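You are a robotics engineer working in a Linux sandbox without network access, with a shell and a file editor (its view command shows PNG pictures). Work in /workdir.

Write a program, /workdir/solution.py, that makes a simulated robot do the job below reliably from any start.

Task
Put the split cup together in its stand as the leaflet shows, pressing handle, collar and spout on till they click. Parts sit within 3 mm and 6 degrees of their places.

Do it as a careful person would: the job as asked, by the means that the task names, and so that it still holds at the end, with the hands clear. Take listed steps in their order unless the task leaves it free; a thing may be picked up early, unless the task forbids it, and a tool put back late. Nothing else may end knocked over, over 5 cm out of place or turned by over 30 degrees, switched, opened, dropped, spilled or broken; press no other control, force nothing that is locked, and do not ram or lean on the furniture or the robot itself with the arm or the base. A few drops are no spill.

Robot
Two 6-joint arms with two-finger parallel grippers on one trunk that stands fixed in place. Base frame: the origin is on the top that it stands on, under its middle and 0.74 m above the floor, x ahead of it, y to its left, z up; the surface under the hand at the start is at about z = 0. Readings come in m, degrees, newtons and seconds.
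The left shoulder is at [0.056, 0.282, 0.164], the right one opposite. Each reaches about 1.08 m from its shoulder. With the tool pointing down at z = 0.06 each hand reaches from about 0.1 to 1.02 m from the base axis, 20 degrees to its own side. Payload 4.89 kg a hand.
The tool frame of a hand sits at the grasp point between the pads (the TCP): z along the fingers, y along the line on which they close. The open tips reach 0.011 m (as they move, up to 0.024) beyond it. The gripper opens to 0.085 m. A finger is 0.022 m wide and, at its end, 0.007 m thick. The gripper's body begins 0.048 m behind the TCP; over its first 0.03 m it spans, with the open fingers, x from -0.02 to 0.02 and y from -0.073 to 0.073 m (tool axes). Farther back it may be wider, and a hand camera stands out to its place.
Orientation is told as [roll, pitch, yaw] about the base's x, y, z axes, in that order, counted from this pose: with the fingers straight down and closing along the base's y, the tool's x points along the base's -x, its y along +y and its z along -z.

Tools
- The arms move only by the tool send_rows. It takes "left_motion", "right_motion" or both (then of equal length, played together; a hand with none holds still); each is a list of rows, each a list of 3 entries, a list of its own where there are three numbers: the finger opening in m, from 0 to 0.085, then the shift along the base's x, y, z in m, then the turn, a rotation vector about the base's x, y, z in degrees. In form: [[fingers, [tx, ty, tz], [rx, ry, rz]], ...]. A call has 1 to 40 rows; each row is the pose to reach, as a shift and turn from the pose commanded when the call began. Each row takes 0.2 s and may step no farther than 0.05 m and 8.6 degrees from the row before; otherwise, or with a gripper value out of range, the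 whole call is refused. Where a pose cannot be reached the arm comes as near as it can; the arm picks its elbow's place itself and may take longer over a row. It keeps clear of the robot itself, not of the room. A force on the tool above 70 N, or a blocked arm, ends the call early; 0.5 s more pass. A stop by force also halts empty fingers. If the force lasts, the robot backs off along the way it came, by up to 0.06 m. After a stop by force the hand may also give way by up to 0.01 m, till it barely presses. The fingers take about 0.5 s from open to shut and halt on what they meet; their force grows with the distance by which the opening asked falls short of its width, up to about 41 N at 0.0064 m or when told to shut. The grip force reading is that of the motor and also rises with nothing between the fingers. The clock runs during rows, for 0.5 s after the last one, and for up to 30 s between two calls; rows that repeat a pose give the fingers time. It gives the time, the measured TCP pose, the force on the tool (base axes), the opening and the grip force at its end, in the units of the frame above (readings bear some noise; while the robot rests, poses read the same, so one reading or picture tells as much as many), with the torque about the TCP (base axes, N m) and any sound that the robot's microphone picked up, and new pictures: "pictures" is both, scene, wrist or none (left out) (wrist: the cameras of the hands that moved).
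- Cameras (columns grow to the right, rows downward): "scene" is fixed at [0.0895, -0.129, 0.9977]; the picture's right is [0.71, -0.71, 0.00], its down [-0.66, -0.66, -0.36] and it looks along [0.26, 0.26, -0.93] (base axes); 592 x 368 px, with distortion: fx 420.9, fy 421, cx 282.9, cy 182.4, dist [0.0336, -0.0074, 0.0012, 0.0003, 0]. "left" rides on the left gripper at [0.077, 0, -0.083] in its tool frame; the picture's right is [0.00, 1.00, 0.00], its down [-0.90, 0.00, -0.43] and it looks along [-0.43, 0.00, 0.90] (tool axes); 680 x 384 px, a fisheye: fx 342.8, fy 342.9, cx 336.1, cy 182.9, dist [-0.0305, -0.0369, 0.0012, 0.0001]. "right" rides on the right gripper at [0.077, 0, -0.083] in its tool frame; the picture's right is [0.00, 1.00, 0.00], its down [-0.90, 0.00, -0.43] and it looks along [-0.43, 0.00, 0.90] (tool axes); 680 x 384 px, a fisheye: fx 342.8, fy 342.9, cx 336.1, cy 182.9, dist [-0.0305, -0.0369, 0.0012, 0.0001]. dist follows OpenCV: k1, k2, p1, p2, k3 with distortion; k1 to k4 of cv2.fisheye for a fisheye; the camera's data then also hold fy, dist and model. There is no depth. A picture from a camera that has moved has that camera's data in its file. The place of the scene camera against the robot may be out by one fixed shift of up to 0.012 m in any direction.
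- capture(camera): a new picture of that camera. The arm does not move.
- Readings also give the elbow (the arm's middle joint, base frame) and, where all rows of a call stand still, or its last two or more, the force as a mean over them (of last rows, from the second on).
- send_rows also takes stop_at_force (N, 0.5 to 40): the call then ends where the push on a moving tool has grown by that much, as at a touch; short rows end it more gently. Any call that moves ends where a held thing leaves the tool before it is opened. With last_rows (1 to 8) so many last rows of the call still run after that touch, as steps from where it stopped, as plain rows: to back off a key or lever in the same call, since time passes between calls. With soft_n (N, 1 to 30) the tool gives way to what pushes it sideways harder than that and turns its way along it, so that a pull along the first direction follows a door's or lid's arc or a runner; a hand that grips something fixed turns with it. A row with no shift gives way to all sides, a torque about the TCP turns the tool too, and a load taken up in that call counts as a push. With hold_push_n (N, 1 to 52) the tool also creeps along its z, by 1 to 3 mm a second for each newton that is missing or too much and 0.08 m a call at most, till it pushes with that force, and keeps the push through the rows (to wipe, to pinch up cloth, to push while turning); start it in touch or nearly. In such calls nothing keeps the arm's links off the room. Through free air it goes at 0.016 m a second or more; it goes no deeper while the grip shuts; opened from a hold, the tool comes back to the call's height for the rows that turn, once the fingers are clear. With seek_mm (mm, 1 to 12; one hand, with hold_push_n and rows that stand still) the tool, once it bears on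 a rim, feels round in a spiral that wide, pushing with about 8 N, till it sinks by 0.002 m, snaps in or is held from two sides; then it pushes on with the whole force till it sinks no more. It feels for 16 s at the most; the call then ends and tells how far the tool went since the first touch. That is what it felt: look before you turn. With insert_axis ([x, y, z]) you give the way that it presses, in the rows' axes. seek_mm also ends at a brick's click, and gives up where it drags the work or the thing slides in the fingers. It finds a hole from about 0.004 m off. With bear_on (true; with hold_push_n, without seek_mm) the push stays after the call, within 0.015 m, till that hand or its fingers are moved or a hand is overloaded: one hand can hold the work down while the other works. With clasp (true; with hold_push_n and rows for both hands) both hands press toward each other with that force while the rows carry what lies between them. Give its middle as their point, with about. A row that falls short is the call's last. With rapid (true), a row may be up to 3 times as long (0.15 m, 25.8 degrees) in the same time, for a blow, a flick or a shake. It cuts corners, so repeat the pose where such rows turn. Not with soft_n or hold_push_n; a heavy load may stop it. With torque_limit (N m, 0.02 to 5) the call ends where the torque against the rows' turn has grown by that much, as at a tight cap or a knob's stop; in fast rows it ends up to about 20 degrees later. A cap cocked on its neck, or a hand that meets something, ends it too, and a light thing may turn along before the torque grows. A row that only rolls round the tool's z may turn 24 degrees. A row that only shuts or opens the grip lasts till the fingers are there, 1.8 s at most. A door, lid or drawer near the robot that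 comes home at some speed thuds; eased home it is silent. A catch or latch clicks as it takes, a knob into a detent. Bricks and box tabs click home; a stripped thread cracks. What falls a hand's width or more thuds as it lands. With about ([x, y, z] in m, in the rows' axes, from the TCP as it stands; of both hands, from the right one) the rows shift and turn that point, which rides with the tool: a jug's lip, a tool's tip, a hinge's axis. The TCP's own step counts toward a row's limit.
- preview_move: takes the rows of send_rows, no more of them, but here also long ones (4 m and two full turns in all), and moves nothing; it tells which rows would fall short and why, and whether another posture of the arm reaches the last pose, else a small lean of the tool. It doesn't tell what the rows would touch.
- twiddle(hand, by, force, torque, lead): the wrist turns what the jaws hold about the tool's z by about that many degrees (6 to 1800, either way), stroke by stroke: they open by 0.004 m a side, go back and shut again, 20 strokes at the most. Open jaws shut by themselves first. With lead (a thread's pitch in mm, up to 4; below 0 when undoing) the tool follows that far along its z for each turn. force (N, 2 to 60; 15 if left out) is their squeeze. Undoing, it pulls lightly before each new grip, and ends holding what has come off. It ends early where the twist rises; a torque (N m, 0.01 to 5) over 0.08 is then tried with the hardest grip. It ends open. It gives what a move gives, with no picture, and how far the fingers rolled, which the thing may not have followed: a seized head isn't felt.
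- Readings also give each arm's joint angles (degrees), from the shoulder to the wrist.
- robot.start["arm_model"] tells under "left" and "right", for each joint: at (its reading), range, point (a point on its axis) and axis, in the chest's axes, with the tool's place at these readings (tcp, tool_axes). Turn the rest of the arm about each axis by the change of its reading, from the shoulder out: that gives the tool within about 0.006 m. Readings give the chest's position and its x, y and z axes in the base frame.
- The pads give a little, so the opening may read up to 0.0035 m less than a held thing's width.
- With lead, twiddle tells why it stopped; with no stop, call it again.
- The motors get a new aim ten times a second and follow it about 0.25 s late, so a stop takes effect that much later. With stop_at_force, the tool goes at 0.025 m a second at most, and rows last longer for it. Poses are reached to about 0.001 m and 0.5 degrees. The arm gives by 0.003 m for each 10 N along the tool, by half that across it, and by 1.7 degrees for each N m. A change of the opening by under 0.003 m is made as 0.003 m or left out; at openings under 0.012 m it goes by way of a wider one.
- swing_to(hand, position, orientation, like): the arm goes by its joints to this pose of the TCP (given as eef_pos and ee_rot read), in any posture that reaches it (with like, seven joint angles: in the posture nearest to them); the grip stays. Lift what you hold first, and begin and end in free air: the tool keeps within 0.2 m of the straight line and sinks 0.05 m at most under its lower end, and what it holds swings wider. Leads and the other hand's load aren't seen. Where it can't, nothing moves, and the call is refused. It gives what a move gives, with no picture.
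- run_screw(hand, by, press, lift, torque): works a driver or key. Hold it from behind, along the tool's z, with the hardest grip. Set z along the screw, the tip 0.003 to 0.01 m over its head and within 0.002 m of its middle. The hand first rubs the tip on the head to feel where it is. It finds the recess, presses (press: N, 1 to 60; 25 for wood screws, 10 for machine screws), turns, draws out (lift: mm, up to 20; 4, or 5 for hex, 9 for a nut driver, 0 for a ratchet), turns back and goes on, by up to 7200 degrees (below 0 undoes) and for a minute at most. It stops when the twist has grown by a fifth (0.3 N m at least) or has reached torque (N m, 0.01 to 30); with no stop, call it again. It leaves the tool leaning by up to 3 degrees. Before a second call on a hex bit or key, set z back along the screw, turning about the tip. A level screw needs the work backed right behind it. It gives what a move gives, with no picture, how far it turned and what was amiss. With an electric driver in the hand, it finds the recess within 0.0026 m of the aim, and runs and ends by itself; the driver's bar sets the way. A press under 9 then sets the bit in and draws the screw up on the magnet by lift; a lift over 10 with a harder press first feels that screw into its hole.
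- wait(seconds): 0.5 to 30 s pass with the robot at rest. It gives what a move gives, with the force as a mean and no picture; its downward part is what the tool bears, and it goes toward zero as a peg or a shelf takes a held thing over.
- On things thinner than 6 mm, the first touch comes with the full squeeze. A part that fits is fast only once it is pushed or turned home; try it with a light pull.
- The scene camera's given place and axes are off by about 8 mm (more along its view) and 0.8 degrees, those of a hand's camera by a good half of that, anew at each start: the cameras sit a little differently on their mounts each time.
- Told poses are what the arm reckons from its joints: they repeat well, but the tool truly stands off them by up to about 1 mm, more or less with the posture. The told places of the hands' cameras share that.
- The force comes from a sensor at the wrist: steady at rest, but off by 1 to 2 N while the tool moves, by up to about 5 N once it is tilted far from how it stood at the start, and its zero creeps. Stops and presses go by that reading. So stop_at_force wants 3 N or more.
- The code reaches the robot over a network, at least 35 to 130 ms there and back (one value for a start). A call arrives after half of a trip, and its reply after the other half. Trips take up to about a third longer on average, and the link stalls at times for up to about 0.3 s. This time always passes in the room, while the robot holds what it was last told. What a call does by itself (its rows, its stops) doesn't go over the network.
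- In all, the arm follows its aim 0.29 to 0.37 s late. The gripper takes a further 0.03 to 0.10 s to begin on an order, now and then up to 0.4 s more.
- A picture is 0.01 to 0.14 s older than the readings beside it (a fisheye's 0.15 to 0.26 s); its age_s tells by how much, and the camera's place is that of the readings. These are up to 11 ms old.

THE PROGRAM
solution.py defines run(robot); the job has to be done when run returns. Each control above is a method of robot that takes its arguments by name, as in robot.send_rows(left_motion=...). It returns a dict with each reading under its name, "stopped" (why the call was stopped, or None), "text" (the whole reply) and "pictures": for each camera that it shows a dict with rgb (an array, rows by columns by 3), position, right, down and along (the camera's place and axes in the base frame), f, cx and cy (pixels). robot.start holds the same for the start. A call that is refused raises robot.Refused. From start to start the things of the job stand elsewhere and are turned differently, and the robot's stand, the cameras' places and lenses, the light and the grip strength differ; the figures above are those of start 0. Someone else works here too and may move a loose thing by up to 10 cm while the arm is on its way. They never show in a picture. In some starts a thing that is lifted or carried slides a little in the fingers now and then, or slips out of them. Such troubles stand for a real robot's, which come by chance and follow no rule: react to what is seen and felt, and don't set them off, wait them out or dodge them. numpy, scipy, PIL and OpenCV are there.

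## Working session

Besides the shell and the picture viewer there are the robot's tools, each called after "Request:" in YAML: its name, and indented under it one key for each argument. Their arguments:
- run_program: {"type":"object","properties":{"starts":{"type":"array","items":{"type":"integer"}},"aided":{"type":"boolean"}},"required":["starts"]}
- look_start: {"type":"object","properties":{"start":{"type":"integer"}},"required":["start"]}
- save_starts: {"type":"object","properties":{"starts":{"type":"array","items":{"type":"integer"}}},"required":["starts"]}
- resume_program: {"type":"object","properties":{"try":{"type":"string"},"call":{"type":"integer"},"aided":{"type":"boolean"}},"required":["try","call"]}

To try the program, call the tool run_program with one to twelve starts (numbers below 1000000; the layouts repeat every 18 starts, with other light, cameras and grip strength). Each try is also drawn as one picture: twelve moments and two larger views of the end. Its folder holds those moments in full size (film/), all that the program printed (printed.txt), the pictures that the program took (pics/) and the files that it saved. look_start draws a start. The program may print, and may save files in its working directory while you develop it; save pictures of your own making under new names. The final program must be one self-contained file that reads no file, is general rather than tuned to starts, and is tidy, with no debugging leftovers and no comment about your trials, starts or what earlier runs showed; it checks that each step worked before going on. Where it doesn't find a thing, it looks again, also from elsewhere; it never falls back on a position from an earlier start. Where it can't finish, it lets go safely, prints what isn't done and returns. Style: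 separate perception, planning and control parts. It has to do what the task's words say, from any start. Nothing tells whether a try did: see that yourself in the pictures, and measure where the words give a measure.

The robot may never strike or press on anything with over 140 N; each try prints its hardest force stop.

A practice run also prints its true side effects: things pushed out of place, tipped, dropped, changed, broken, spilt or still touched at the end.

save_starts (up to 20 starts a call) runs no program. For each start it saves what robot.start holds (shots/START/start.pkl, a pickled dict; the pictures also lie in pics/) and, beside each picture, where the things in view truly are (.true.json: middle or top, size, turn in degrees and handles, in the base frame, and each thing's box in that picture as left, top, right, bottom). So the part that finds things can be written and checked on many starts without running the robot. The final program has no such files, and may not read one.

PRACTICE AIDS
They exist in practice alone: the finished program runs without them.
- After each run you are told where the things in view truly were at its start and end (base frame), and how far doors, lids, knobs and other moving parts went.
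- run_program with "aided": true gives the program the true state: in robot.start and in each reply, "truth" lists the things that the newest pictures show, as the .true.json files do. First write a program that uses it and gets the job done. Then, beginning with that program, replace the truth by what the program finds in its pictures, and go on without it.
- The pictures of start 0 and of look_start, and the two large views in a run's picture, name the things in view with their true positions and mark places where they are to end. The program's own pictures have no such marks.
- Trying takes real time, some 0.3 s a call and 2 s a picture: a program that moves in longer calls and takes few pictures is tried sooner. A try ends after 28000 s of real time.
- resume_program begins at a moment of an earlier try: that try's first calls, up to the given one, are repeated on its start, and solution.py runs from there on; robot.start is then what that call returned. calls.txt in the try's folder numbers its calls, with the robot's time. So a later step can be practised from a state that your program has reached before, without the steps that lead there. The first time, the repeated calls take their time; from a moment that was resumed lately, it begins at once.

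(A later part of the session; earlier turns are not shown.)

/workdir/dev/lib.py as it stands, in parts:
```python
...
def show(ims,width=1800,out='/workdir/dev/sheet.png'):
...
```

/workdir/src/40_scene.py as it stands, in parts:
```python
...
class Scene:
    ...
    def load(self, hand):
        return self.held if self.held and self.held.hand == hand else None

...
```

```bash
cd /workdir && cat src/70_control.py src/80_job.py
```

```text
# ======================================================================================
# Control: turning poses into rows, and reading the robot
# ======================================================================================

class Mishap(Exception):
    """A move went wrong in a way that a new look and a new plan may mend."""


class Stuck(Exception):
    """The job can't be carried further."""


class Driver:
    """Sends the moves. It counts the clicks heard, and keeps an estimate of each hand's commanded pose, its aim."""
    STEP, TURN = 35 * MM, 6.5

    def __init__(self, robot):
        self.robot, self.reading = robot, robot.start
        self.opening = {hand: min(self.gap(hand), WIDE) for hand in HANDS}
        self.aim = {hand: self.tool(hand) for hand in HANDS}
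        self.gripping, self.clicks = set(), 0
        chest = pose_of(robot.start["chest position"], np.transpose(robot.start["chest axes"]))
        self.arms = {hand: Arm(robot.start["arm_model"][hand], chest) for hand in HANDS}

    def tool(self, hand):
        axes = Rotation.from_euler("xyz", self.reading[hand + "_ee_rot"], degrees=True).as_matrix()
        return pose_of(self.reading[hand + "_eef_pos"], axes * [-1, 1, -1])

    def joints(self, hand):
        return np.array(self.reading[hand + "_joint angles"])[self.arms[hand].real]

    def gap(self, hand):
        return self.reading[hand + "_finger_gap"]

    def holds(self, hand):
        return hand in self.gripping and self.gap(hand) > 1.2 * MM

    def note(self, reading):
        self.reading = reading
        heard = [line for line in reading["text"].splitlines() if line.startswith("heard")]
        self.clicks += any("snap" in line or "click" in line for line in heard)

    def send(self, hand, poses, **options):
        """One call with a row for each pose. Returns why it was stopped, or None."""
        aim = self.aim[hand]
        rows = [[self.opening[hand], (pose[:3, 3] - aim[:3, 3]).tolist(),
                 Rotation.from_matrix(pose[:3, :3] @ aim[:3, :3].T).as_rotvec(degrees=True).tolist()] for pose in poses]
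        try:
            self.note(self.robot.send_rows(**{hand + "_motion": rows}, **options))
        except self.robot.Refused as refusal:
            raise Mishap(f"a move was refused: {refusal}") from None
        distance, angle = apart(self.tool(hand), poses[-1])
        followed = not self.reading["stopped"] and distance < 2 * MM and angle < 1.5
        self.aim[hand] = between(poses[-1], self.tool(hand), 0.35 if followed else 1)
        return self.reading["stopped"]

    def rows_along(self, hand, path, step):
        """Poses for the rows of a move along the path, which starts and ends gently."""
        path = [self.aim[hand], *path]
        lengths = np.cumsum([0] + [max(np.divide(apart(a, b), (step, self.TURN))) + 1e-6 for a, b in zip(path, path[1:])])
        count = int(lengths[-1]) + 3
        speeds = np.minimum(np.minimum(np.arange(1, count + 1), np.arange(count, 0, -1)), 2.5)
        speeds = np.r_[speeds[:count // 2], np.full(max(0, int(np.ceil(lengths[-1] - speeds.sum() / 2.5))), 2.5),
                       speeds[count // 2:]]
        marks = np.interp(np.cumsum(speeds) * lengths[-1] / speeds.sum(), lengths, np.arange(len(path)))
        return [between(path[int(m)], path[min(int(m) + 1, len(path) - 1)], m % 1) for m in marks]

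    def follow(self, hand, path, step=STEP, **options):
        """Moves along the path in as few calls as the limits allow. Returns why it was stopped, or None."""
        rows = self.rows_along(hand, path, step)
        while rows:
            count = len(list(itertools.takewhile(lambda pose: apart(self.aim[hand], pose)[1] < 120, rows[:38])))
            stopped = self.send(hand, rows[:count] + 2 * [rows[count - 1]], **options)
            if hand in self.gripping and not self.holds(hand):
                raise Mishap("the part slipped out of the fingers")
            if stopped:
                return stopped
            distance, angle = apart(self.tool(hand), rows[count - 1])
            if distance > 10 * MM or angle > 4:
                return "the arm fell short"
            rows = rows[count:]
        return None

    def move(self, hand, path, step=STEP):
        stopped = self.follow(hand, path, step)
        if stopped:
            raise Mishap(stopped)

    def back_off(self, hand, distance=STANDOFF):
        """Draws the empty hand back along its fingers; the robot may stop once as they come free."""
        goal = backed_off(self.aim[hand], distance)
        if self.follow(hand, [goal], 10 * MM):
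            self.move(hand, [goal], 10 * MM)

    def trim(self, hand, tool, point):
        """Creeps on till the point, which rides with the tool, reads as where this tool pose puts it."""
        self.move(hand, [tool], 4 * MM)
        for _ in range(4):
            error = carry(tool, point) - carry(self.tool(hand), point)
            if np.hypot(*error[:2]) < 0.25 * MM:
                return
            self.send(hand, 2 * [moved(self.aim[hand], 0.7 * error * [1, 1, 0])])

    def feel(self, hand, way, force, step=5 * MM):
        """Shifts the tool slowly by this vector. Returns whether it met something first."""
        stopped = self.follow(hand, [moved(self.aim[hand], way)], step, stop_at_force=force)
        if stopped and not any(word in stopped for word in ("force", "blocked")):
            raise Mishap(stopped)
        return bool(stopped)

    def fingers(self, hand, opening):
        self.opening[hand] = float(opening)
        self.gripping.discard(hand)
        self.send(hand, 3 * [self.aim[hand]])

    def grip(self, hand):
        self.fingers(hand, 0)
        self.gripping.add(hand)

    def push(self, hand, force):
        """Presses along the fingers with the force for a few seconds."""
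        self.send(hand, 15 * [self.aim[hand]], hold_push_n=force)

    def pictures(self, hands):
        """Lets the arms come to rest, then takes these hands' pictures."""
        self.note(self.robot.wait(seconds=0.5))
        return [np.asarray(self.robot.capture(camera=hand)["pictures"][hand]["rgb"]) for hand in hands]


# ======================================================================================
# The job
# ======================================================================================

NUDGES = [np.zeros(3)] + [reach * MM * radial(angle + 45 * ring) for ring, reach in enumerate((0.9, 1.6))
                          for angle in (0, 180, 90, 270)]


class Job:
    def __init__(self, robot):
        self.driver, self.scene = Driver(robot), Scene()
        self.cameras = {hand: Camera(robot.start["pictures"][hand], hand, self.driver.tool(hand)) for hand in HANDS}
        self.planner = Planner(self.driver, self.scene, self.cameras)
        self.to_do, self.spurned = list(LEAFLET), Counter()
        self.grasp = self.taken_from = None

    # ---- getting about ----

    def park(self, hand):
        """Takes an empty hand out of the way, if it can get there."""
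        route = None if self.scene.load(hand) else self.planner.route(hand, self.planner.parking(hand))
        if route:
            self.driver.move(hand, route)

    def travel(self, hand, joints):
        """Takes the arm to a posture; the other arm makes way if it has to."""
        if np.abs(joints - self.driver.joints(hand)).max() < 0.3:
            return
        route = self.planner.route(hand, joints)
        if route is None:
            self.park(OTHER[hand])
            route = self.planner.route(hand, joints)
        if route is None:
            raise Mishap(f"no clear way for the {hand} arm")
        self.driver.move(hand, route)

    def travel_to(self, hand, *tools):
        """Takes the tool to the first pose, with the other arm out of the way of all of them."""
        postures = [self.driver.arms[hand].solve(tool) for tool in tools]
        if any(joints is None for joints in postures):
            raise Mishap(f"out of the {hand} arm's reach")
        if not all(self.planner.arms_are_apart(hand, joints, self.driver.joints(OTHER[hand])) for joints in postures):
            self.park(OTHER[hand])
        self.travel(hand, postures[0])

    # ---- looking ----

    def look(self, *hands, balance=False):
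        pictures = self.driver.pictures(hands)
        tools, gaps = ({hand: read(hand) for hand in HANDS} for read in (self.driver.tool, self.driver.gap))
        for hand, rgb in zip(hands, pictures) if balance else ():
            self.cameras[hand].balance(rgb)
        return [View(self.cameras[hand], rgb, tools, gaps) for hand, rgb in zip(hands, pictures)]

    def open_wide(self, hand):
        if self.driver.opening[hand] < WIDE:
            self.driver.fingers(hand, WIDE)

    def look_from(self, hand, target, azimuth, slant, distance, **options):
        """A list with the picture from there, or an empty one if the hand can't get there."""
        joints = self.planner.lookout(hand, target, azimuth, slant, distance)
        if joints is None:
            return []
        if not self.planner.arms_are_apart(hand, joints, self.driver.joints(OTHER[hand])):
            self.park(OTHER[hand])
        if self.planner.route(hand, joints) is None:
            return []
        self.travel(hand, joints)
        self.open_wide(hand)
        return self.look(hand, **options)

    def watch(self, hand, tools, shape, pose):
        """Brings the hand's camera to where it sees a part that the other hand works on."""
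        for joints in self.planner.watching(hand, tools, self.driver.gap(OTHER[hand]), shape, pose):
            route = self.planner.route(hand, joints)
            if route:
                if np.abs(joints - self.driver.joints(hand)).max() > 0.3:
                    self.driver.move(hand, route)
                return self.open_wide(hand)

    def survey(self):
        """Finds the stand, calibrates both cameras on it, and finds the parts."""
        sides = ((1, "left"), (-1, "right"))
        for x, y in ((0.31, 0.22), (0.36, 0.08), (0.45, 0.3), (0.22, 0.1)):
            views = [view for side, hand in sides
                     for view in self.look_from(hand, np.array([x, side * y, 0]), 0, 0, 0.42, balance=True)]
            found = [search("stand", [view], [], self.scene.inside) for view in views]
            stand = max(filter(None, found), key=lambda body: body.support, default=None)
            if stand is not None:
                break
        else:
            raise Stuck("the stand is not to be seen")
        self.scene.anchor(stand)
        for side, hand in sides:
            for azimuth, slant, distance in ((-90, 20, 0.3), (-160, -5, 0.3), (-45, 42, 0.27)):
                views += self.look_from(hand, stand.middle + side * 0.04 * Y, side * azimuth, slant, distance)
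            self.park(hand)
        calibrate(views, stand, self.scene.inside)
        self.scene.anchor(stand)
        self.scene.find_missing(views)

    def look_around(self, spot):
        """Yields pairs of pictures from different sides: first of the spot, then of the whole board and round it."""
        grid = carry(self.scene.stand.pose, [(x, y, 0) for y in (0, -0.2, 0.12) for x in (-0.22, 0.22, 0, -0.4, 0.4)])
        for k, place in enumerate([spot, *grid[np.argsort(np.linalg.norm(grid - spot, axis=1))]]):
            hand = min(HANDS, key=lambda hand: np.linalg.norm(self.driver.arms[hand].points[0] - place))
            ahead = heading(place - self.driver.arms[hand].points[0])
            views = []
            for slant, distance, swings in ((0, 0.38, (0, 90, -90, 180)), (35, 0.3, (60, -60, 120, -120, 0, 180))):
                for swing in np.roll(swings, -k):
                    seen = self.look_from(hand, place * [1, 1, 0], ahead + swing, slant, distance)
                    views += seen
                    if seen:
                        break
            yield views

    def locate(self, kind):
        """A loose part of this kind; looks for it if none is known."""
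        searches = self.look_around(self.scene.last_seen)
        while not any(part.kind == kind for part in self.scene.loose):
            views = next(searches, None)
            if views is None:
                raise Stuck(f"no {kind} is to be seen")
            self.scene.find_missing(views)
            if len(views) > 1:
                self.scene.find_missing(views, tumbled=True)
        return next(part for part in self.scene.loose if part.kind == kind)

    # ---- taking hold ----

    def seats(self, step):
        return [self.scene.mate(step.mate).pose @ seat for seat in step.seats]

    def close_on(self, part, hand, grasp):
        """Goes in from the standoff and grips the part."""
        driver, tool = self.driver, part.pose @ grasp.pose
        driver.move(hand, [backed_off(tool, 40 * MM), backed_off(tool, 28 * MM)], 10 * MM)
        met = driver.feel(hand, (tool - driver.aim[hand])[:3, 3], 8)
        if not met or apart(driver.tool(hand), tool)[0] < 2.5 * MM:
            driver.grip(hand)
            if driver.holds(hand) and -4.5 * MM < driver.gap(hand) - grasp.width < 3 * MM:
                return
            driver.fingers(hand, grasp.opening)
        driver.back_off(hand)
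        self.spurned[hand, grasp] += 1
        raise Mishap(f"the fingers did not get hold of the {part.kind}")

    def pick(self, step):
        driver, scene = self.driver, self.scene
        part = self.locate(step.kind)
        choice = self.planner.choose_grasp(part, step, self.seats(step), self.spurned)
        try:
            if choice is None:
                raise Mishap(f"no way to take the {step.kind}")
            hand, grasp = choice
            driver.opening[hand] = grasp.opening
            self.travel_to(hand, backed_off(part.pose @ grasp.pose), part.pose @ grasp.pose)
            if not scene.track(part, *self.look(hand)):
                raise Mishap(f"the {part.kind} is no longer where it was")
            self.close_on(part, hand, grasp)
        finally:
            scene.forget(part, part.middle)
        scene.held, self.grasp, self.taken_from = Body(part.kind, inverse(grasp.pose), hand), grasp, part.pose
        if driver.feel(hand, LIFT * Z, 35):
            self.let_go()
            raise Mishap(f"the {part.kind} does not come free")

    def held_pose(self):
        return self.driver.tool(self.scene.held.hand) @ self.scene.held.pose

    def gauge_held(self, mate=None, afresh=False):
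        held, views = self.scene.held, self.look(*HANDS)
        if not self.driver.holds(held.hand):
            raise Mishap("the part slipped out of the fingers")
        if not (self.scene.gauge_held(views, mate, afresh) or not afresh and self.scene.gauge_held(views, mate, True)):
            raise Mishap(f"the {held.kind} can't be made out in the hand")
        self.grasp = replace(self.grasp, pose=inverse(held.pose))

    def hand_over(self, step):
        """Passes the held part to the other hand, which takes it by where it can be fitted."""
        driver, scene = self.driver, self.scene
        giver, taker, kind = scene.held.hand, OTHER[scene.held.hand], scene.held.kind
        plan = next(self.planner.handovers(giver, self.grasp, kind, step, self.seats(step), scene.bodies()), None)
        if plan is None:
            self.put_back()
            raise Mishap(f"no way to pass the {kind} to the other hand")
        self.travel_to(giver, plan.pose @ self.grasp.pose)
        driver.opening[taker] = plan.grasp.opening
        self.travel_to(taker, backed_off(self.held_pose() @ plan.grasp.pose))
        self.gauge_held(afresh=True)
        part = Body(kind, self.held_pose())
        scene.track(part, *self.look(taker))
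        self.close_on(part, taker, plan.grasp)
        scene.held = Body(kind, inverse(plan.grasp.pose), taker)
        driver.fingers(giver, self.grasp.opening)
        self.grasp = plan.grasp
        driver.back_off(giver)
        self.park(giver)

    def let_go(self):
        """Opens the fingers and draws back."""
        held = self.scene.held
        self.scene.forget(held, carry(self.held_pose(), held.shape.middle))
        self.driver.fingers(held.hand, self.grasp.opening)
        self.driver.back_off(held.hand)

    def put_back(self):
        """Sets the held part down where it was taken from or, if it can't get there, straight below."""
        hand, tool = self.scene.held.hand, self.taken_from @ self.grasp.pose
        with contextlib.suppress(Mishap):
            if lean_of(tool) < MOST_LEAN:
                self.travel_to(hand, raised(tool, LIFT))
        self.driver.feel(hand, -self.driver.tool(hand)[2, 3] * Z, 4)
        self.let_go()

    # ---- fitting ----

    def line_up(self, step, seat, nudge, afresh):
        """Brings the held part in line with its seat, just over what takes it. Returns the seat as now seen."""
        driver, held = self.driver, self.scene.held
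        for _ in range(4):
            self.gauge_held(self.scene.mate(step.mate), afresh)
            pose, afresh = self.held_pose(), False
            seat = min(self.seats(step), key=lambda seat: apart(seat, pose)[1])
            if step.kind in ("collar", "lid"):
                seat = seat @ turn(Z, heading((inverse(seat) @ pose)[:3, 0]))
            distance, angle = apart(raised(seat, step.entry + HOVER), pose)
            if distance < 1.5 * MM and angle < 1:
                break
            if angle > 3:
                driver.move(held.hand, [raised(driver.aim[held.hand], 6 * MM)], 10 * MM)
            driver.move(held.hand, [raised(seat, step.entry + HOVER + rise) @ inverse(held.pose) for rise in (3 * MM, 0)], 5 * MM)
        ready = raised(seat @ pose_of(nudge), step.entry + 3 * MM) @ inverse(held.pose)
        driver.trim(held.hand, ready, carry(inverse(ready), raised(seat, step.entry)[:3, 3]))
        return seat

    def lower(self, step, seat):
        """Feels the held part down. Returns whether it got in."""
        def height():
            return self.held_pose()[2, 3] - seat[2, 3]

        hand = self.scene.held.hand
        if not self.driver.feel(hand, -min(10 * MM, height() - step.let_go) * Z, 6, 1.5 * MM):
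            self.driver.feel(hand, -(height() - step.let_go + 2 * MM * (not step.let_go)) * Z, 6, 3 * MM)
        return height() < max(step.let_go + 2.5 * MM, 0.55 * step.entry * step.clicks)

    def insert(self, step, seat):
        """Puts the held part into its seat, trying round about if it catches on the way in."""
        driver, held = self.driver, self.scene.held
        hand = held.hand

        def tool_at(height):
            return raised(seat, height) @ inverse(held.pose)

        hover = step.entry + HOVER
        self.travel_to(hand, tool_at(hover + 6 * MM), tool_at(step.let_go))
        self.watch(OTHER[hand], [tool_at(hover), tool_at(step.let_go), backed_off(tool_at(hover))], held.shape, raised(seat, hover))
        driver.move(hand, [tool_at(hover)], 10 * MM)
        for k, nudge in enumerate(NUDGES):
            seat = self.line_up(step, seat, nudge, afresh=k == 0)
            if self.lower(step, seat):
                return
            driver.move(hand, [raised(driver.aim[hand], hover - (self.held_pose() - seat)[2, 3])], 5 * MM)
        raise Mishap(f"the {held.kind} does not go in")

    def press(self, part, hand, forces):
        """Pushes the part down with the fingertips, harder each time, till it clicks."""
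        driver, bodies, clicks = self.driver, self.scene.bodies(part), self.driver.clicks
        pose = raised(part.seat, max(0, (part.pose - part.seat)[2, 3]))
        presses = sorted(presses_of(part.kind), key=lambda press: apart(driver.tool(hand), pose @ press.pose)[1])
        press = next((press for press in presses if self.planner.can_grasp(hand, press, pose, bodies)), None)
        if press is None:
            return
        tool, driver.opening[hand] = pose @ press.pose, press.opening
        self.travel_to(hand, backed_off(tool, 30 * MM), tool)
        driver.move(hand, [backed_off(tool, 15 * MM)], 10 * MM)
        if driver.feel(hand, (part.seat @ press.pose - driver.aim[hand])[:3, 3] - 3 * MM * Z, 5, 2 * MM):
            for force in forces:
                if driver.clicks == clicks:
                    driver.push(hand, force)
        driver.back_off(hand)

    def seat_part(self, step):
        """Lets go of the inserted part and sees to it that it ends in its seat."""
        driver, scene, hand, clicks = self.driver, self.scene, self.scene.held.hand, self.clicks_before
        seat = self.seats(step)[0]
        part = Body(step.kind, raised(seat, max(0, self.held_height(step))))
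        part.seat, left_at = seat, (part.pose - seat)[2, 3]
        self.let_go()
        scene.fitted.append(part)
        for _ in range(3):
            if step.clicks and driver.clicks == clicks:
                self.press(part, hand, (20, 35, 50))
            seen = scene.gauge_placed(part, self.look(*HANDS), np.arange(0, left_at + 3 * MM, 7 * MM))
            distance, angle = np.linalg.norm(part.middle - carry(seat, part.shape.middle)), apart(part.pose, seat)[1]
            if driver.clicks > clicks if step.clicks else seen and distance < 2.5 * MM and angle < 4:
                if not seen:
                    part.pose = seat
                return
            if not seen:
                part.pose = raised(seat, left_at)
            if not step.clicks:
                self.press(part, hand, (10,))
        scene.forget(part, part.middle)
        raise Mishap(f"the {step.kind} does not go home")

    def held_height(self, step):
        shape = self.scene.held.shape
        return (carry(self.held_pose(), shape.middle) - carry(self.seats(step)[0], shape.middle))[2]

    def fit_part(self, step):
        """Carries the step on from where it stands."""
        scene = self.scene
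        self.clicks_before = self.driver.clicks
        if scene.held is None:
            self.pick(step)
        for _ in range(2):
            seat = self.planner.seat_for(scene.held.hand, self.grasp, step, self.seats(step), scene.bodies(), self.held_pose())
            if seat is not None:
                self.insert(step, seat)
                return self.seat_part(step)
            self.hand_over(step)
        raise Mishap(f"no way to bring the {step.kind} to its place")

    def take_stock(self):
        """After a mishap: notes a part that has fallen."""
        held = self.scene.held
        if held and not self.driver.holds(held.hand):
            self.scene.forget(held, carry(self.held_pose(), held.shape.middle))
            self.driver.fingers(held.hand, self.grasp.opening)

    def work(self):
        self.survey()
        while self.to_do:
            for _ in range(8):
                try:
                    self.fit_part(self.to_do[0])
                    break
                except Mishap as mishap:
                    print(f"Trying again, as {mishap}.")
                    self.take_stock()
            else:
                raise Stuck(f"the {self.to_do[0].kind} could not be fitted")
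            self.to_do.pop(0)

    def finish(self):
        """Lets go safely and takes the hands clear."""
        with contextlib.suppress(Mishap):
            self.take_stock()
            if self.scene.held:
                self.put_back()
        for hand in HANDS:
            with contextlib.suppress(Mishap):
                self.park(hand)


def run(robot):
    job = Job(robot)
    try:
        job.work()
    except (Mishap, Stuck) as trouble:
        print(f"Stopped, as {trouble}.")
    job.finish()
    print("Not fitted: " + ", ".join(step.kind for step in job.to_do) if job.to_do else "The cup is put together.")
```

```bash
cd /workdir && cat dev/tail.py dev/lib.py dev/s.sh dev/build.py; ls runs/014_start41; grep -il leant runs/014_*/* 2>/dev/null | head -30
```

```text
# ---------------- development logging (not part of the final program) ----------------
import pickle as _pk, time as _tm, traceback as _tb
np.set_printoptions(precision=2, suppress=True, linewidth=170)
_LOG = []
_REC = []
def _say(*a):
    _LOG.append(' '.join(str(x) for x in a))
def _fmt(p):
    return f"[{p[0,3]*1e3:.1f} {p[1,3]*1e3:.1f} {p[2,3]*1e3:.1f}] rpy {np.round(Rotation.from_matrix(p[:3,:3]).as_euler('xyz',degrees=True),1)}"
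_TRUE = {'cup': 'split cup', 'handle': 'cup handle', 'collar': 'cup collar', 'spout': 'cup spout', 'lid': 'dust lid', 'stand': 'cup stand'}
class _Spy:
    def __init__(s, r):
        s.r = r; s.n = 0; s.truth = []
    def __getattr__(s, k):
        v = getattr(s.r, k)
        if k in ('start', 'Refused'): return v
        def call(**kw):
            out = v(**kw); s.n += 1
            if out.get('truth'): s.truth = out['truth']
            if k == 'send_rows':
                h = 'left' if 'left_motion' in kw else 'right'; rows = kw[h + '_motion']
                known = ('time_s', 'left', 'right', 'chest', 'stopped')
                extra = [l for l in out['text'].split('\n') if l and not l.startswith(('time_s', 'left_', 'right_', 'chest', 'left joints', 'right joints'))]
                _say(f"  #{s.n} t={out['time_s']} {h[0]} n={len(rows)} g={rows[-1][0]*1e3:.0f} d={np.round(np.array(rows[-1][1])*1e3,1)} r={np.linalg.norm(rows[-1][2]):.0f}",
                     {a: b for a, b in kw.items() if 'motion' not in a} or '', '->', np.round(np.array(out[h + '_eef_pos']) * 1e3, 1), 'F', out[h + '_ft_force'],
                     f"gap {out[h+'_finger_gap']*1e3:.1f}/{out[h+'_grasp_force']}", ' | '.join(extra).replace('the force on the tool changed by as much as was asked', 'TOUCH').split('; the commanded')[0] + ''.join(' HEARD' + l[5:] for l in extra[1:] if l.startswith('heard')))
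            elif k == 'wait':
                extra = [l for l in out['text'].split('\n') if l and not l.startswith(('time_s', 'left_', 'right_', 'chest', 'left joints', 'right joints'))]
                if extra: _say(f'  #{s.n} wait', extra)
            return out
        return call
def _terr(kind, pose):
    c = [t for t in _SPY.truth if t['name'] == _TRUE.get(kind, kind)]
    if not c or kind == 'stand': return ''
    m = carry(pose, SHAPES[kind].middle); t = min(c, key=lambda t: np.linalg.norm(t['centre'] - m))
    return 'vs truth %s tilt %s' % (np.round((m - t['centre']) / MM, 1), t['tilt'])
def _wrap(cls, name, after=None, before=None):
    f = getattr(cls, name)
    def g(self, *a, **k):
        if before: before(self, *a, **k)
        t0 = _tm.process_time(); r = f(self, *a, **k)
        if after: after(self, r, _tm.process_time() - t0, *a, **k)
        return r
    setattr(cls, name, g)
def _state(b): return (b.kind, b.pose.copy(), b.hand)
_vinit = View.__init__
def _vi(self, camera, rgb, tools, gaps):
    _vinit(self, camera, rgb, tools, gaps); self.n = len([r for r in _REC if r[0] == 'view'])
    _REC.append(('view', dict(n=self.n, call=_SPY.n, hand=camera.hand, jpg=cv2.imencode('.png', np.asarray(rgb, np.uint8))[1], tools=tools, gaps=gaps, truth=_SPY.truth)))
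View.__init__ = _vi
def _snap(name):
    def before(sc, *a, **k):
        def enc(x):
            if isinstance(x, View): return ('V', x.n)
            if isinstance(x, Body): return ('B', _state(x), [v.n for v in x.views])
            if isinstance(x, (list, tuple)): return [enc(y) for y in x]
            return x if isinstance(x, (str, float, int, np.ndarray, type(None))) else None
        _REC.append((name, dict(args=enc(a), stand=sc.stand and _state(sc.stand), loose=[_state(b) for b in sc.loose], fitted=[_state(b) for b in sc.fitted],
                                held=sc.held and _state(sc.held), mounts={h: c.pose.copy() for h, c in _JOB.cameras.items()}, gains={h: c.gain for h, c in _JOB.cameras.items()})))
    return before
def _b(b, pose=None): return f"{b.kind} {_fmt(b.pose)} sup {b.support:.2f} ev {b.evidence} {_terr(b.kind, b.pose if pose is None else pose)}"
_wrap(Scene, 'find_missing', lambda s, r, t, v, *a, **k: [_say(f'FIND v{[x.n for x in v]} {t:.1f}s missing', s.missing(), k)] + [_say('   ', _b(b)) for b in s.loose if not b.__dict__.get('said') and not b.__dict__.update(said=1)], _snap('find_missing'))
_wrap(Scene, 'track', lambda s, r, t, p, v: _say(f'TRACK v{v.n}', r, _b(p)), _snap('track'))
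_wrap(Scene, 'gauge_held', lambda s, r, t, v, *a: _say(f'HELD v{[x.n for x in v]}', r, _b(s.held, v[0].tools[s.held.hand] @ s.held.pose), 'at', _fmt(v[0].tools[s.held.hand] @ s.held.pose), 'mate', a and a[0] and _fmt(a[0].pose) + ' %.2f' % a[0].support, f'{t:.1f}s'), _snap('gauge_held'))
_wrap(Scene, 'gauge_placed', lambda s, r, t, p, v, *a: _say(f'PLACED v{[x.n for x in v]}', r, _b(p)), _snap('gauge_placed'))
_wrap(Scene, 'anchor', lambda s, r, t, st: _say('STAND', _b(st), {h: pose_twist(inverse(c.prior) @ c.pose) / np.repeat([DEG, MM], 3) for h, c in _JOB.cameras.items() if c.prior is not None}))
_wrap(Planner, 'choose_grasp', lambda s, r, t, p, *a: _say(f'PLAN {p.kind} {t:.1f}s', r and (r[0], 'grasp', _fmt(r[1].pose), 'w', round(r[1].width*1e3,1), 'lean %.0f' % lean_of(p.pose @ r[1].pose))), lambda s, p, *a: _snap('plan')(s.scene, p))
_wrap(Planner, 'seat_for', lambda s, r, t, h, g, *a: _say(f'SEAT {t:.1f}s', r is not None and _fmt(r) + ' lean %.0f' % lean_of(r @ g.pose)))
_wrap(Job, 'lower', lambda s, r, t, step, seat: _say('LOWER', step.kind, r, 'height %.1f' % ((s.held_pose() - seat)[2, 3] * 1e3)))
_wrap(Job, 'hand_over', None, lambda s, *a: _say('HANDOVER'))
_wrap(Planner, 'watching', lambda s, r, t, *a: _say(f'WATCH {t:.1f}s', len(r), r[:1]))
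_wrap(Planner, 'route', lambda s, r, t, *a: (r is None and t > 0.1 or t > 2.5) and _say(f'ROUTE {t:.1f}s', r is not None, a, 'from', s.driver.joints(a[0])))
_jinit = Job.__init__
def _ji(self, robot):
    global _JOB
    _JOB = self; _jinit(self, robot)
Job.__init__ = _ji
_minit = Mishap.__init__
Mishap.__init__ = lambda self, *a: (_minit(self, *a), _say('MISHAP', *a))[0]
_run = run
def run(robot):
    global _SPY
    _SPY = _Spy(robot)
    _REC.append(('start', {k: v for k, v in robot.start.items()}))
    try:
        _run(_SPY)
    except Exception:
        _say(_tb.format_exc()); print(_tb.format_exc()[-700:])
    finally:
        open('log.txt', 'w').write('\n'.join(_LOG) + '\n'); _pk.dump(_REC, open('rec.pkl', 'wb'))
import glob, json, os, pickle, re
_src=''.join(open(f).read() for f in sorted(glob.glob('/workdir/src/[0-8]*.py')))
exec(compile(_src,'sol','exec'))
np.set_printoptions(precision=4,suppress=True,linewidth=170)
def pic(path):
    c=json.load(open(path.replace('.png','.json'))); c['rgb']=cv2.imread(path)[:,:,::-1].copy(); return c
_a=np.radians(25.5)
CAM=pose_of([0.077,0,-0.083],np.column_stack([[0,1,0],[-np.cos(_a),0,-np.sin(_a)],[-np.sin(_a),0,np.cos(_a)]]))
def rawview(run,n,mount,side='left',gap=0.085):
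    p=pic(glob.glob(f'/workdir/runs/{run:03d}_*/pics/{n:03d}_{side}.png')[0])
    told=pose_of(p['position'],np.column_stack([p[k] for k in('right','down','along')]))
    v=View(p,side,mount,{side:told@inverse(CAM)},{side:gap}); v.name=f'{run}/{n}'; return v
def overlay(view,traces,scale=3,pad=25,crop=True,gain=1.0,extra=()):
    im=np.clip(view.rgb[:,:,::-1]*gain,0,255).astype(np.uint8); im=cv2.resize(im,None,fx=scale,fy=scale,interpolation=cv2.INTER_CUBIC); P=[]
    def dot(p,c): cv2.circle(im,tuple(np.round((p+0.5)*scale-0.5).astype(int).tolist()),1,c,-1)
    for e in traces:
        if e.view is not view: continue
        px=view.camera.pixels(e.local()); m=e.misfit(); P.append(px)
        for p,mm,w in zip(px,m,e.weight): dot(p,(0,255,0) if abs(mm)<0.6 and w>0.12 else (0,220,255) if abs(mm)<1.1 and w>0.12 else (0,0,255))
    for pts in extra:
        for p in view.pixels(pts): dot(p,(255,0,255))
    if crop and P:
        P=np.vstack(P); a=np.maximum((P.min(0)-pad)*scale,0).astype(int); b=((P.max(0)+pad)*scale).astype(int); im=im[a[1]:b[1],a[0]:b[0]].copy()
    cv2.putText(im,getattr(view,'name',''),(3,14),0,0.5,(255,255,0),1)
    return im
def show(ims,width=1800,out='/workdir/dev/sheet.png'):
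    rows=[[]]
    for i in ims:
        if rows[-1] and sum(j.shape[1]+3 for j in rows[-1])+i.shape[1]>width: rows.append([])
        rows[-1].append(i)
    R=[]
    for r in rows:
        H=max(i.shape[0] for i in r); R.append(np.hstack([cv2.copyMakeBorder(i,0,H-i.shape[0]+3,0,3,cv2.BORDER_CONSTANT) for i in r]))
    W=max(r.shape[1] for r in R); cv2.imwrite(out,np.vstack([cv2.copyMakeBorder(r,0,0,0,W-r.shape[1],cv2.BORDER_CONSTANT) for r in R]))
def fmt(p):
    return f"[{p[0,3]*1e3:.2f} {p[1,3]*1e3:.2f} {p[2,3]*1e3:.2f}] rpy {np.round(Rotation.from_matrix(p[:3,:3]).as_euler('xyz',degrees=True),2)}"
def fit_dims(make,dims,views,body,bodies,others=(),rounds=3,sig=2.0):
    """make(dims dict)->Shape. Joint fit of dims and free poses by finite differences."""
    from scipy.optimize import least_squares
    keys=list(dims); d0=np.array([dims[k] for k in keys],float); d=d0.copy()
    for it in range(rounds):
        body.shape=make(dict(zip(keys,d)))
        tr=fit(views,bodies,others,FINE if it==0 else SETTLED)
        if it==0: tr=fit(views,bodies,others,(4,))
        base=body.shape; J=[]
        mine=[e for e in tr if e.body is body]
        r0=np.concatenate([e.misfit() for e in mine]); w=np.concatenate([e.weight for e in mine])
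        for k in range(len(keys)):
            dd=d.copy(); dd[k]+=1e-4; s=make(dict(zip(keys,dd)))
            if s.points.shape!=base.points.shape or np.abs(s.points-base.points).max()>1e-5:
                dd[k]-=2e-4; s=make(dict(zip(keys,dd)))
            body.shape=s; J.append((np.concatenate([e.misfit() for e in mine])-r0)/(dd[k]-d[k]))
        body.shape=base; p0=body.pose.copy()
        for k in range(6):
            t=np.zeros(6); t[k]=1e-6; body.pose=p0@twist_pose(t); J.append((np.concatenate([e.misfit() for e in mine])-r0)/1e-6)
        body.pose=p0; J=np.array(J).T
        st=block_diag(np.eye(len(keys))/sig**2,body.stiffness); off=np.r_[d-d0,pose_twist(inverse(body.prior)@body.pose)]; x=np.zeros(J.shape[1])
        for tol in (2,1.2,0.8,0.8):
            ww=w/(1+((r0+J@x)/tol)**2)**2; N=J.T@(J*ww[:,None])+st; x=np.linalg.solve(N,-J.T@(ww*r0)-st@off)
        d=d+x[:len(keys)]; body.pose=p0@twist_pose(x[len(keys):])
    body.shape=make(dict(zip(keys,d))); tr=fit(views,bodies,others,(2,2)); sd=np.sqrt(np.diag(np.linalg.inv(N)))
    print(body.kind,fmt(body.pose),'support %.2f'%body.support); print('  ',', '.join(f'{k}={v:.2f}({s:.2f})' for k,v,s in zip(keys,d,sd)))
    return tr
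def Tool(r,s): return pose_of(r[s+'_eef_pos'],Rotation.from_euler('xyz',r[s+'_ee_rot'],degrees=True).as_matrix()@np.diag([-1,1,-1]))
def logviews(d):
    log=dict(pickle.load(open(d+'/log.pkl','rb'))); st=log['start']; V={}
    cams={s:Camera(st['pictures'][s],s,Tool(st,s)) for s in('left','right')}
    if 'over1' in log: cams['left'].balance(log['over1']['pictures']['left']['rgb']); cams['right'].balance(log['over2']['pictures']['right']['rgb'])
    for k,r in log.items():
        for s,p in r['pictures'].items():
            if s=='scene': continue
            v=View(cams[s],p['rgb'],{h:Tool(r,h) for h in cams},{h:r[h+'_finger_gap'] for h in cams}); v.name=k+s[0]; V[v.name]=v
    return log,cams,V
TRUE={'cup':'split cup','handle':'cup handle','collar':'cup collar','spout':'cup spout','lid':'dust lid','stand':'cup stand'}
def truth_err(b,T):
    c=[t for t in T if t['name']==TRUE.get(b.kind,b.kind)]
    if not c: return 'no truth'
    t=min(c,key=lambda t:np.linalg.norm(t['centre']-b.middle)); e=(b.middle-t['centre'])/MM
    return '%5.1f %5.1f %5.1f yaw %6.1f tilt %4.1f/%d'%(*e,wrap(heading(b.pose[:3,0])-t['yaw']),angle_between(b.pose[:3,2],Z),t['tilt'])
def load(d):
    """returns rec, cams, views by number"""
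    rec=pickle.load(open(d+'/rec.pkl','rb')); st=rec[0][1]
    cams={s:Camera(st['pictures'][s],s,Tool(st,s)) for s in('left','right')}
    last=[r[1] for r in rec if 'mounts' in r[1]]; V={}
    for k,r in rec:
        if k=='view' and not np.any(cams[r['hand']].gain!=1): cams[r['hand']].balance(cv2.imdecode(r['jpg'],1))
    if last:
        for h in cams: cams[h].pose=last[-1]['mounts'][h]; cams[h].gain=last[-1]['gains'][h]
    for k,r in rec:
        if k=='view':
            v=View(cams[r['hand']],cv2.imdecode(r['jpg'],1),r['tools'],r['gaps']); v.name='v%d%s'%(r['n'],r['hand'][0]); v.n=r['n']; v.truth=r['truth']; V[r['n']]=v
    return rec,cams,V
def scene_at(r):
    sc=Scene(); sc.anchor(Body(*r['stand'])); sc.loose=[Body(*b) for b in r['loose']]; sc.fitted=[Body(*b) for b in r['fitted']]; sc.held=r['held'] and Body(*r['held']); return sc
def plain(v,scale=1.0): return overlay(v,[],scale,crop=False)
def job_at(d,r,rec=None):
    rec=rec or pickle.load(open(d+'/rec.pkl','rb'))
    class R: start=rec[0][1]
    J=Job(R); sc=scene_at(r); J.scene=J.planner.scene=sc; J.cup=next((b for b in sc.fitted if b.kind=='cup'),None)
    for h in J.cameras: J.cameras[h].pose=r['mounts'][h]
    return J
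#!/bin/bash
# short digest of a run
for d in "$@"; do echo "== $d"; grep -E "MISHAP|LOWER.*False|HANDOVER|Traceback|TRACK.*False|HELD.*False|PLACED.*False|left the tool|HEARD|heard: [^s]|blocked|reach|above" $d/log.txt | cut -c1-${W:-200}; done
import glob,sys
s=''.join(open(f).read() for f in sorted(glob.glob('/workdir/src/[0-9]*.py')))
if 'final' not in sys.argv: s+=open('/workdir/dev/tail.py').read()
for a in sys.argv[1:]:
    if a.endswith('.py'): s+=open(a).read()
compile(s,'solution.py','exec'); open('/workdir/solution.py','w').write(s); print(len(s.split('\n')),'lines')
calls.txt
film
film.png
log.txt
pics
printed.txt
rec.pkl
solution.py
runs/014_start40/log.txt
runs/014_start41/log.txt
runs/014_start42/log.txt
runs/014_start47/log.txt
```

```bash
cd /workdir && for s in 40 41 42 47; do echo == $s; grep -n -i "leant" runs/014_start$s/log.txt | cut -c1-420 | head -8; cat runs/014_start$s/printed.txt | head -20; done; head -20 runs/014_start41/log.txt | cut -c1-260; tail -5 runs/014_start41/calls.txt; ls runs/014_start41/film runs/014_start41/pics
```

```text
== 40
11:  #24 t=47.4 r n=22 g=85 d=[-11.7 -76.1 -45.2] r=118  -> [231.4 -37.8 171.4] F [-0.2, 0.2, -0.2] gap 85.0/0.0 the right forearm leant on something, up to 50 N | hardest press of base, trunk or arm so far: 48 N
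12:  #25 t=49.2 r n=3 g=85 d=[-0.8 -1.   0. ] r=3  -> [230.8 -26.5 169.7] F [-0.5, 0.0, -1.0] gap 85.0/0.1 the right forearm leant on something, up to 76 N | hardest press of base, trunk or arm so far: 74 N | stops so far: 1 | stopped in row 3 (right hand): the arm was blocked (forearm on something outside)
Stopped, as stopped in row 3 (right hand): the arm was blocked (forearm on something outside); the commanded pose is now the measured one.
Not fitted: cup, long divider, medium divider, medium divider, short divider, short divider, handle, collar, spout, lid
== 41
11:  #24 t=47.8 r n=22 g=85 d=[-11.4 -74.7 -45.1] r=119  -> [231.6 -29.2 167.7] F [0.7, -0.6, -1.0] gap 85.3/0.1 the right forearm leant on something, up to 74 N | hardest press of base, trunk or arm so far: 71 N | stops so far: 1 | stopped in row 22 (right hand): the arm was blocked (forearm on something outside)
Stopped, as stopped in row 22 (right hand): the arm was blocked (forearm on something outside); the commanded pose is now the measured one.
Not fitted: cup, long divider, medium divider, medium divider, short divider, short divider, handle, collar, spout, lid
== 42
244:  #287 t=560.8 r n=24 g=85 d=[-10.4  84.4 -93.2] r=95  -> [ 205.1 -139.2  295. ] F [0.5, -0.9, 0.5] gap 85.1/0.1 the right forearm leant on something, up to 25 N | stops so far: 1 | stopped in row 13 (right hand): the arm was blocked
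246:  #288 t=566.3 l n=23 g=85 d=[ 248.4 -183.    91.9] r=117  -> [354.4  29.9 271.5] F [0.0, 0.4, 0.1] gap 85.1/0.1 the right forearm leant on something, up to 18 N | stops so far: 1
247:  #289 wait ['the right forearm leant on something, up to 7 N', 'stops so far: 1']
248:  #291 t=571.2 l n=15 g=85 d=[-100.    21.4  -92.2] r=69  -> [254.4  51.3 179.2] F [0.3, 0.8, 0.3] gap 85.1/0.1 the right forearm leant on something, up to 16 N | stops so far: 1
249:  #292 wait ['the right forearm leant on something, up to 17 N', 'stops so far: 1']
252:  #294 t=575.7 l n=12 g=85 d=[120.2  33.2  92. ] r=47  -> [375.1  84.7 271. ] F [0.2, -1.3, -0.7] gap 85.1/0.1 the right forearm leant on something, up to 20 N | stops so far: 1
253:  #295 wait ['the right forearm leant on something, up to 12 N', 'stops so far: 1']
254:  #297 t=582.0 l n=22 g=85 d=[ -1.   37.  -74.7] r=119  -> [374.5 121.4 196.4] F [0.1, -0.5, 0.3] gap 85.1/0.1 the right forearm leant on something, up to 13 N | stops so far: 1
Trying again, as the part slipped out of the fingers.
Trying again, as the medium divider does not go home.
Trying again, as stopped in row 13 (right hand): the arm was blocked; the commanded pose is now the measured one.
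Trying again, as stopped in row 13 (right hand): the arm was blocked (forearm on something outside); the commanded pose is now the measured one.
Trying again, as stopped in row 13 (right hand): the arm was blocked; the commanded pose is now the measured one.
Trying again, as stopped in row 13 (right hand): the arm was blocked; the commanded pose is now the measured one.
Trying again, as stopped in row 13 (right hand): the arm was blocked (forearm on something outside); the commanded pose is now the measured one.
Trying again, as stopped in row 13 (right hand): the arm was blocked; the commanded pose is now the measured one.
Stopped, as the medium divider could not be fitted.
Not fitted: medium divider, short divider, short divider, handle, collar, spout, lid
== 47
11:  #24 t=48.3 r n=22 g=85 d=[-11.6 -74.7 -45.1] r=118  -> [232.  -40.7 169.6] F [-0.4, 0.0, -0.1] gap 85.2/0.0 the right forearm leant on something, up to 77 N | hardest press of base, trunk or arm so far: 74 N | stops so far: 1 | stopped in row 22 (right hand): the arm was blocked
13:  #25 t=50.1 l n=5 g=85 d=[ 0.2 -0.1 -0. ] r=0  -> [419.4 286.  269.9] F [0.1, 0.8, -0.1] gap 85.2/0.0 the right forearm leant on something, up to 13 N | hardest press of base, trunk or arm so far: 74 N | stops so far: 1
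14:  #26 t=53.6 r n=14 g=85 d=[ 187.8 -245.   100.4] r=50  -> [ 419.7 -285.2  270.9] F [0.0, 0.3, 0.1] gap 85.2/0.2 the right forearm leant on something, up to 19 N | hardest press of base, trunk or arm so far: 74 N | stops so far: 1
Stopped, as stopped in row 22 (right hand): the arm was blocked; the commanded pose is now the measured one.
Not fitted: cup, long divider, medium divider, medium divider, short divider, short divider, handle, collar, spout, lid
  #1 t=2.6 l n=9 g=85 d=[-148.1  -50.3  -32.6] r=26  -> [343.6 220.9 312.4] F [2.1, 0.3, -1.1] gap 85.3/0.1 
  #4 t=6.7 r n=11 g=85 d=[-202.1  -88.5   -1.8] r=25  -> [ 343.1 -219.5  311.9] F [-0.2, -0.7, -1.7] gap 85.3/0.1 
STAND stand [289.1 56.3 24.8] rpy [ -0.    0.1 -90.6] sup 0.97 ev 298  {}
  #7 t=14.4 l n=19 g=85 d=[-53.5 -90.1 -92.4] r=92  -> [290.  131.1 220.2] F [0.7, 0.3, 0.0] gap 85.3/0.1 
  #10 t=19.5 l n=16 g=85 d=[-47.5 -52.5  -3.5] r=74  -> [242.9  78.1 216.4] F [-1.4, 0.9, 0.5] gap 85.3/0.0 
  #13 t=25.8 l n=22 g=85 d=[-12.   77.5 -45. ] r=118  -> [230.4 155.7 171.1] F [-0.7, 0.2, 0.4] gap 85.3/0.2 
  #14 t=27.1 l n=3 g=85 d=[-0.2  0.4 -0.6] r=3  -> [230.6 155.9 171.1] F [-0.6, 0.1, -0.1] gap 85.3/0.1 
  #17 t=31.4 l n=12 g=85 d=[189.7 129.6  99.1] r=48  -> [419.8 286.1 269.9] F [-0.5, -0.7, -0.5] gap 85.3/0.0 
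  #18 t=35.9 r n=19 g=85 d=[-54.5 201.7 -92.3] r=92  -> [288.6 -18.1 219.9] F [0.0, -0.1, 0.1] gap 85.3/0.1 
  #21 t=41.0 r n=16 g=85 d=[-46.8  51.1  -3.6] r=74  -> [241.9  33.  216.5] F [-0.1, -1.4, 0.9] gap 85.3/0.2 
  #24 t=47.8 r n=22 g=85 d=[-11.4 -74.7 -45.1] r=119  -> [231.6 -29.2 167.7] F [0.7, -0.6, -1.0] gap 85.3/0.1 the right forearm leant on something, up to 74 N | hardest press of base, trunk or arm so far: 71 N | stops so far: 1 | stopped in row 22 (right hand)
MISHAP stopped in row 22 (right hand): the arm was blocked (forearm on something outside); the commanded pose is now the measured one
  #25 t=49.5 l n=5 g=85 d=[ 0.1 -0.2  0. ] r=0  -> [419.8 286.1 269.9] F [-0.1, -0.1, -0.3] gap 85.3/0.0 hardest press of base, trunk or arm so far: 71 N | stops so far: 1
  #26 t=53.1 r n=14 g=85 d=[ 188.5 -256.3  102.3] r=51  -> [ 420.4 -285.7  269.8] F [-0.4, -0.1, -0.5] gap 85.3/0.0 hardest press of base, trunk or arm so far: 71 N | stops so far: 1
22 42.0 s wait
23 42.1 s capture
24 47.8 s send_rows
25 49.5 s send_rows
26 53.1 s send_rows
runs/014_start41/film:
00_0s.png
01_7s.png
02_14s.png
03_19s.png
04_26s.png
05_31s.png
06_31s.png
07_37s.png
08_42s.png
09_48s.png
10_53s.png
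11_53s.png

runs/014_start41/pics:
000_left.json
000_left.png
000_right.json
000_right.png
000_scene.json
000_scene.png
003_left.json
003_left.png
007_right.json
007_right.png
011_left.json
011_left.png
015_left.json
015_left.png
020_left.json
020_left.png
026_right.json
026_right.png
030_right.json
030_right.png
```

```bash
cd /workdir && ls shots | head -30; ls shots/0 shots/0/pics; for s in 0 1 2 3 4 5 6 7 8 9 10 11 12 13 14 15 16 17; do python3 - <<E
import pickle
st=pickle.load(open('shots/$s/start.pkl','rb'))
p=st['pictures']['scene']
print($s,p['position'],p['along'],st['left_eef_pos'],st['right_eef_pos'], st['chest position'])
E
done
```

```text
0
1
10
11
12
13
14
15
16
17
2
3
4
5
6
7
8
9
shots/0:
pics
start.pkl

shots/0/pics:
000_left.json
000_left.png
000_left.true.json
000_right.json
000_right.png
000_right.true.json
000_scene.json
000_scene.png
000_scene.true.json
0 [ 0.0895 -0.129   0.9977] [ 0.2567  0.2565 -0.9318] [0.5869, 0.2704, 0.27] [0.5188, -0.2137, 0.3236] [-0.0001, -0.0, 0.164]
1 [0.1452 0.0487 1.0092] [ 0.1382 -0.0371 -0.9897] [0.4935, 0.2668, 0.2708] [0.5438, -0.137, 0.3311] [0.0001, 0.0001, 0.1639]
2 [ 0.0828 -0.1953  1.0005] [ 0.1867  0.2744 -0.9433] [0.5441, 0.1365, 0.3139] [0.5004, -0.2539, 0.2932] [-0.0, -0.0, 0.1642]
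3 [ 0.1252 -0.0538  1.0605] [ 0.2089  0.0582 -0.9762] [0.5385, 0.1579, 0.3311] [0.5392, -0.2903, 0.3015] [-0.0001, -0.0, 0.164]
4 [0.0098 0.027  1.0191] [ 0.2968 -0.0242 -0.9546] [0.5848, 0.2828, 0.3016] [0.6285, -0.2253, 0.2711] [-0.0001, 0.0, 0.1639]
5 [0.0938 0.0452 1.0065] [ 0.2135 -0.0276 -0.9766] [0.4869, 0.2791, 0.3315] [0.5437, -0.1377, 0.3503] [0.0001, 0.0002, 0.1641]
6 [ 0.0602 -0.1946  0.946 ] [ 0.2502  0.3359 -0.908 ] [0.5005, 0.2534, 0.3042] [0.5288, -0.1879, 0.2906] [-0.0, 0.0001, 0.164]
7 [ 0.0778 -0.04    1.0553] [ 0.1653 -0.0324 -0.9857] [0.5554, 0.0804, 0.3158] [0.4859, -0.4113, 0.3307] [-0.0, 0.0, 0.1638]
8 [ 0.0344 -0.0564  1.0139] [ 0.3611  0.1619 -0.9184] [0.5742, 0.3505, 0.3068] [0.5465, -0.1269, 0.2608] [-0.0, -0.0002, 0.1641]
9 [ 0.0964 -0.126   1.0018] [ 0.2109  0.1973 -0.9574] [0.5347, 0.1701, 0.2684] [0.5075, -0.2403, 0.2798] [0.0, 0.0001, 0.1642]
10 [0.0147 0.7648 0.4515] [ 0.3707 -0.8467 -0.3818] [0.5901, 0.1971, 0.2839] [0.5961, -0.1747, 0.3371] [0.0001, -0.0002, 0.1641]
11 [ 0.022  -0.1367  0.9785] [ 0.3765  0.2007 -0.9044] [0.5605, 0.3174, 0.3332] [0.5412, -0.1476, 0.3529] [0.0, -0.0002, 0.1641]
12 [0.1001 0.0226 1.0068] [ 0.2883 -0.0448 -0.9565] [0.5269, 0.1922, 0.3246] [0.5589, -0.2484, 0.2786] [0.0, -0.0002, 0.164]
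13 [ 0.0623 -0.0581  1.0708] [ 0.2784  0.1062 -0.9546] [0.5473, 0.3329, 0.3212] [0.513, -0.2814, 0.2721] [0.0001, -0.0001, 0.1639]
14 [ 0.0803 -0.127   1.0299] [ 0.262   0.1794 -0.9483] [0.5434, 0.1389, 0.3276] [0.5119, -0.2291, 0.2745] [0.0, -0.0001, 0.1641]
15 [-0.0121  0.777   0.6194] [ 0.3885 -0.7239 -0.5701] [0.5881, 0.3799, 0.2699] [0.5133, -0.2818, 0.2699] [-0.0, -0.0, 0.1639]
16 [0.0777 0.0267 1.0047] [ 0.2081 -0.0083 -0.9781] [0.5169, 0.2952, 0.3337] [0.537, -0.1621, 0.3342] [-0.0001, -0.0, 0.164]
17 [0.0932 0.7937 0.3432] [ 0.2016 -0.9411 -0.2715] [0.5355, 0.1676, 0.3482] [0.5123, -0.2279, 0.3466] [0.0001, 0.0001, 0.1639]
```

View /workdir/runs/014_start41/film/09_48s.png

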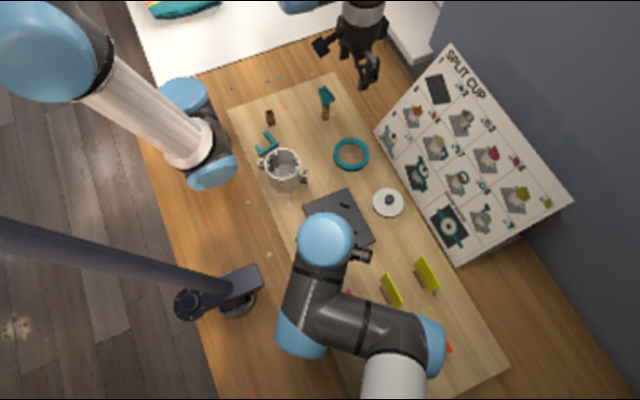

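```bash
cd /workdir && cat > dev/m.py <<'E'
import cv2,numpy as np,sys
exec(open('/workdir/dev/lib.py').read())
ims=[cv2.imread(f'shots/{s}/pics/000_scene.png') for s in (10,15,17,1,6,4)]
show(ims,1800)
E
python3 dev/m.py
```

```text
(no output)
```

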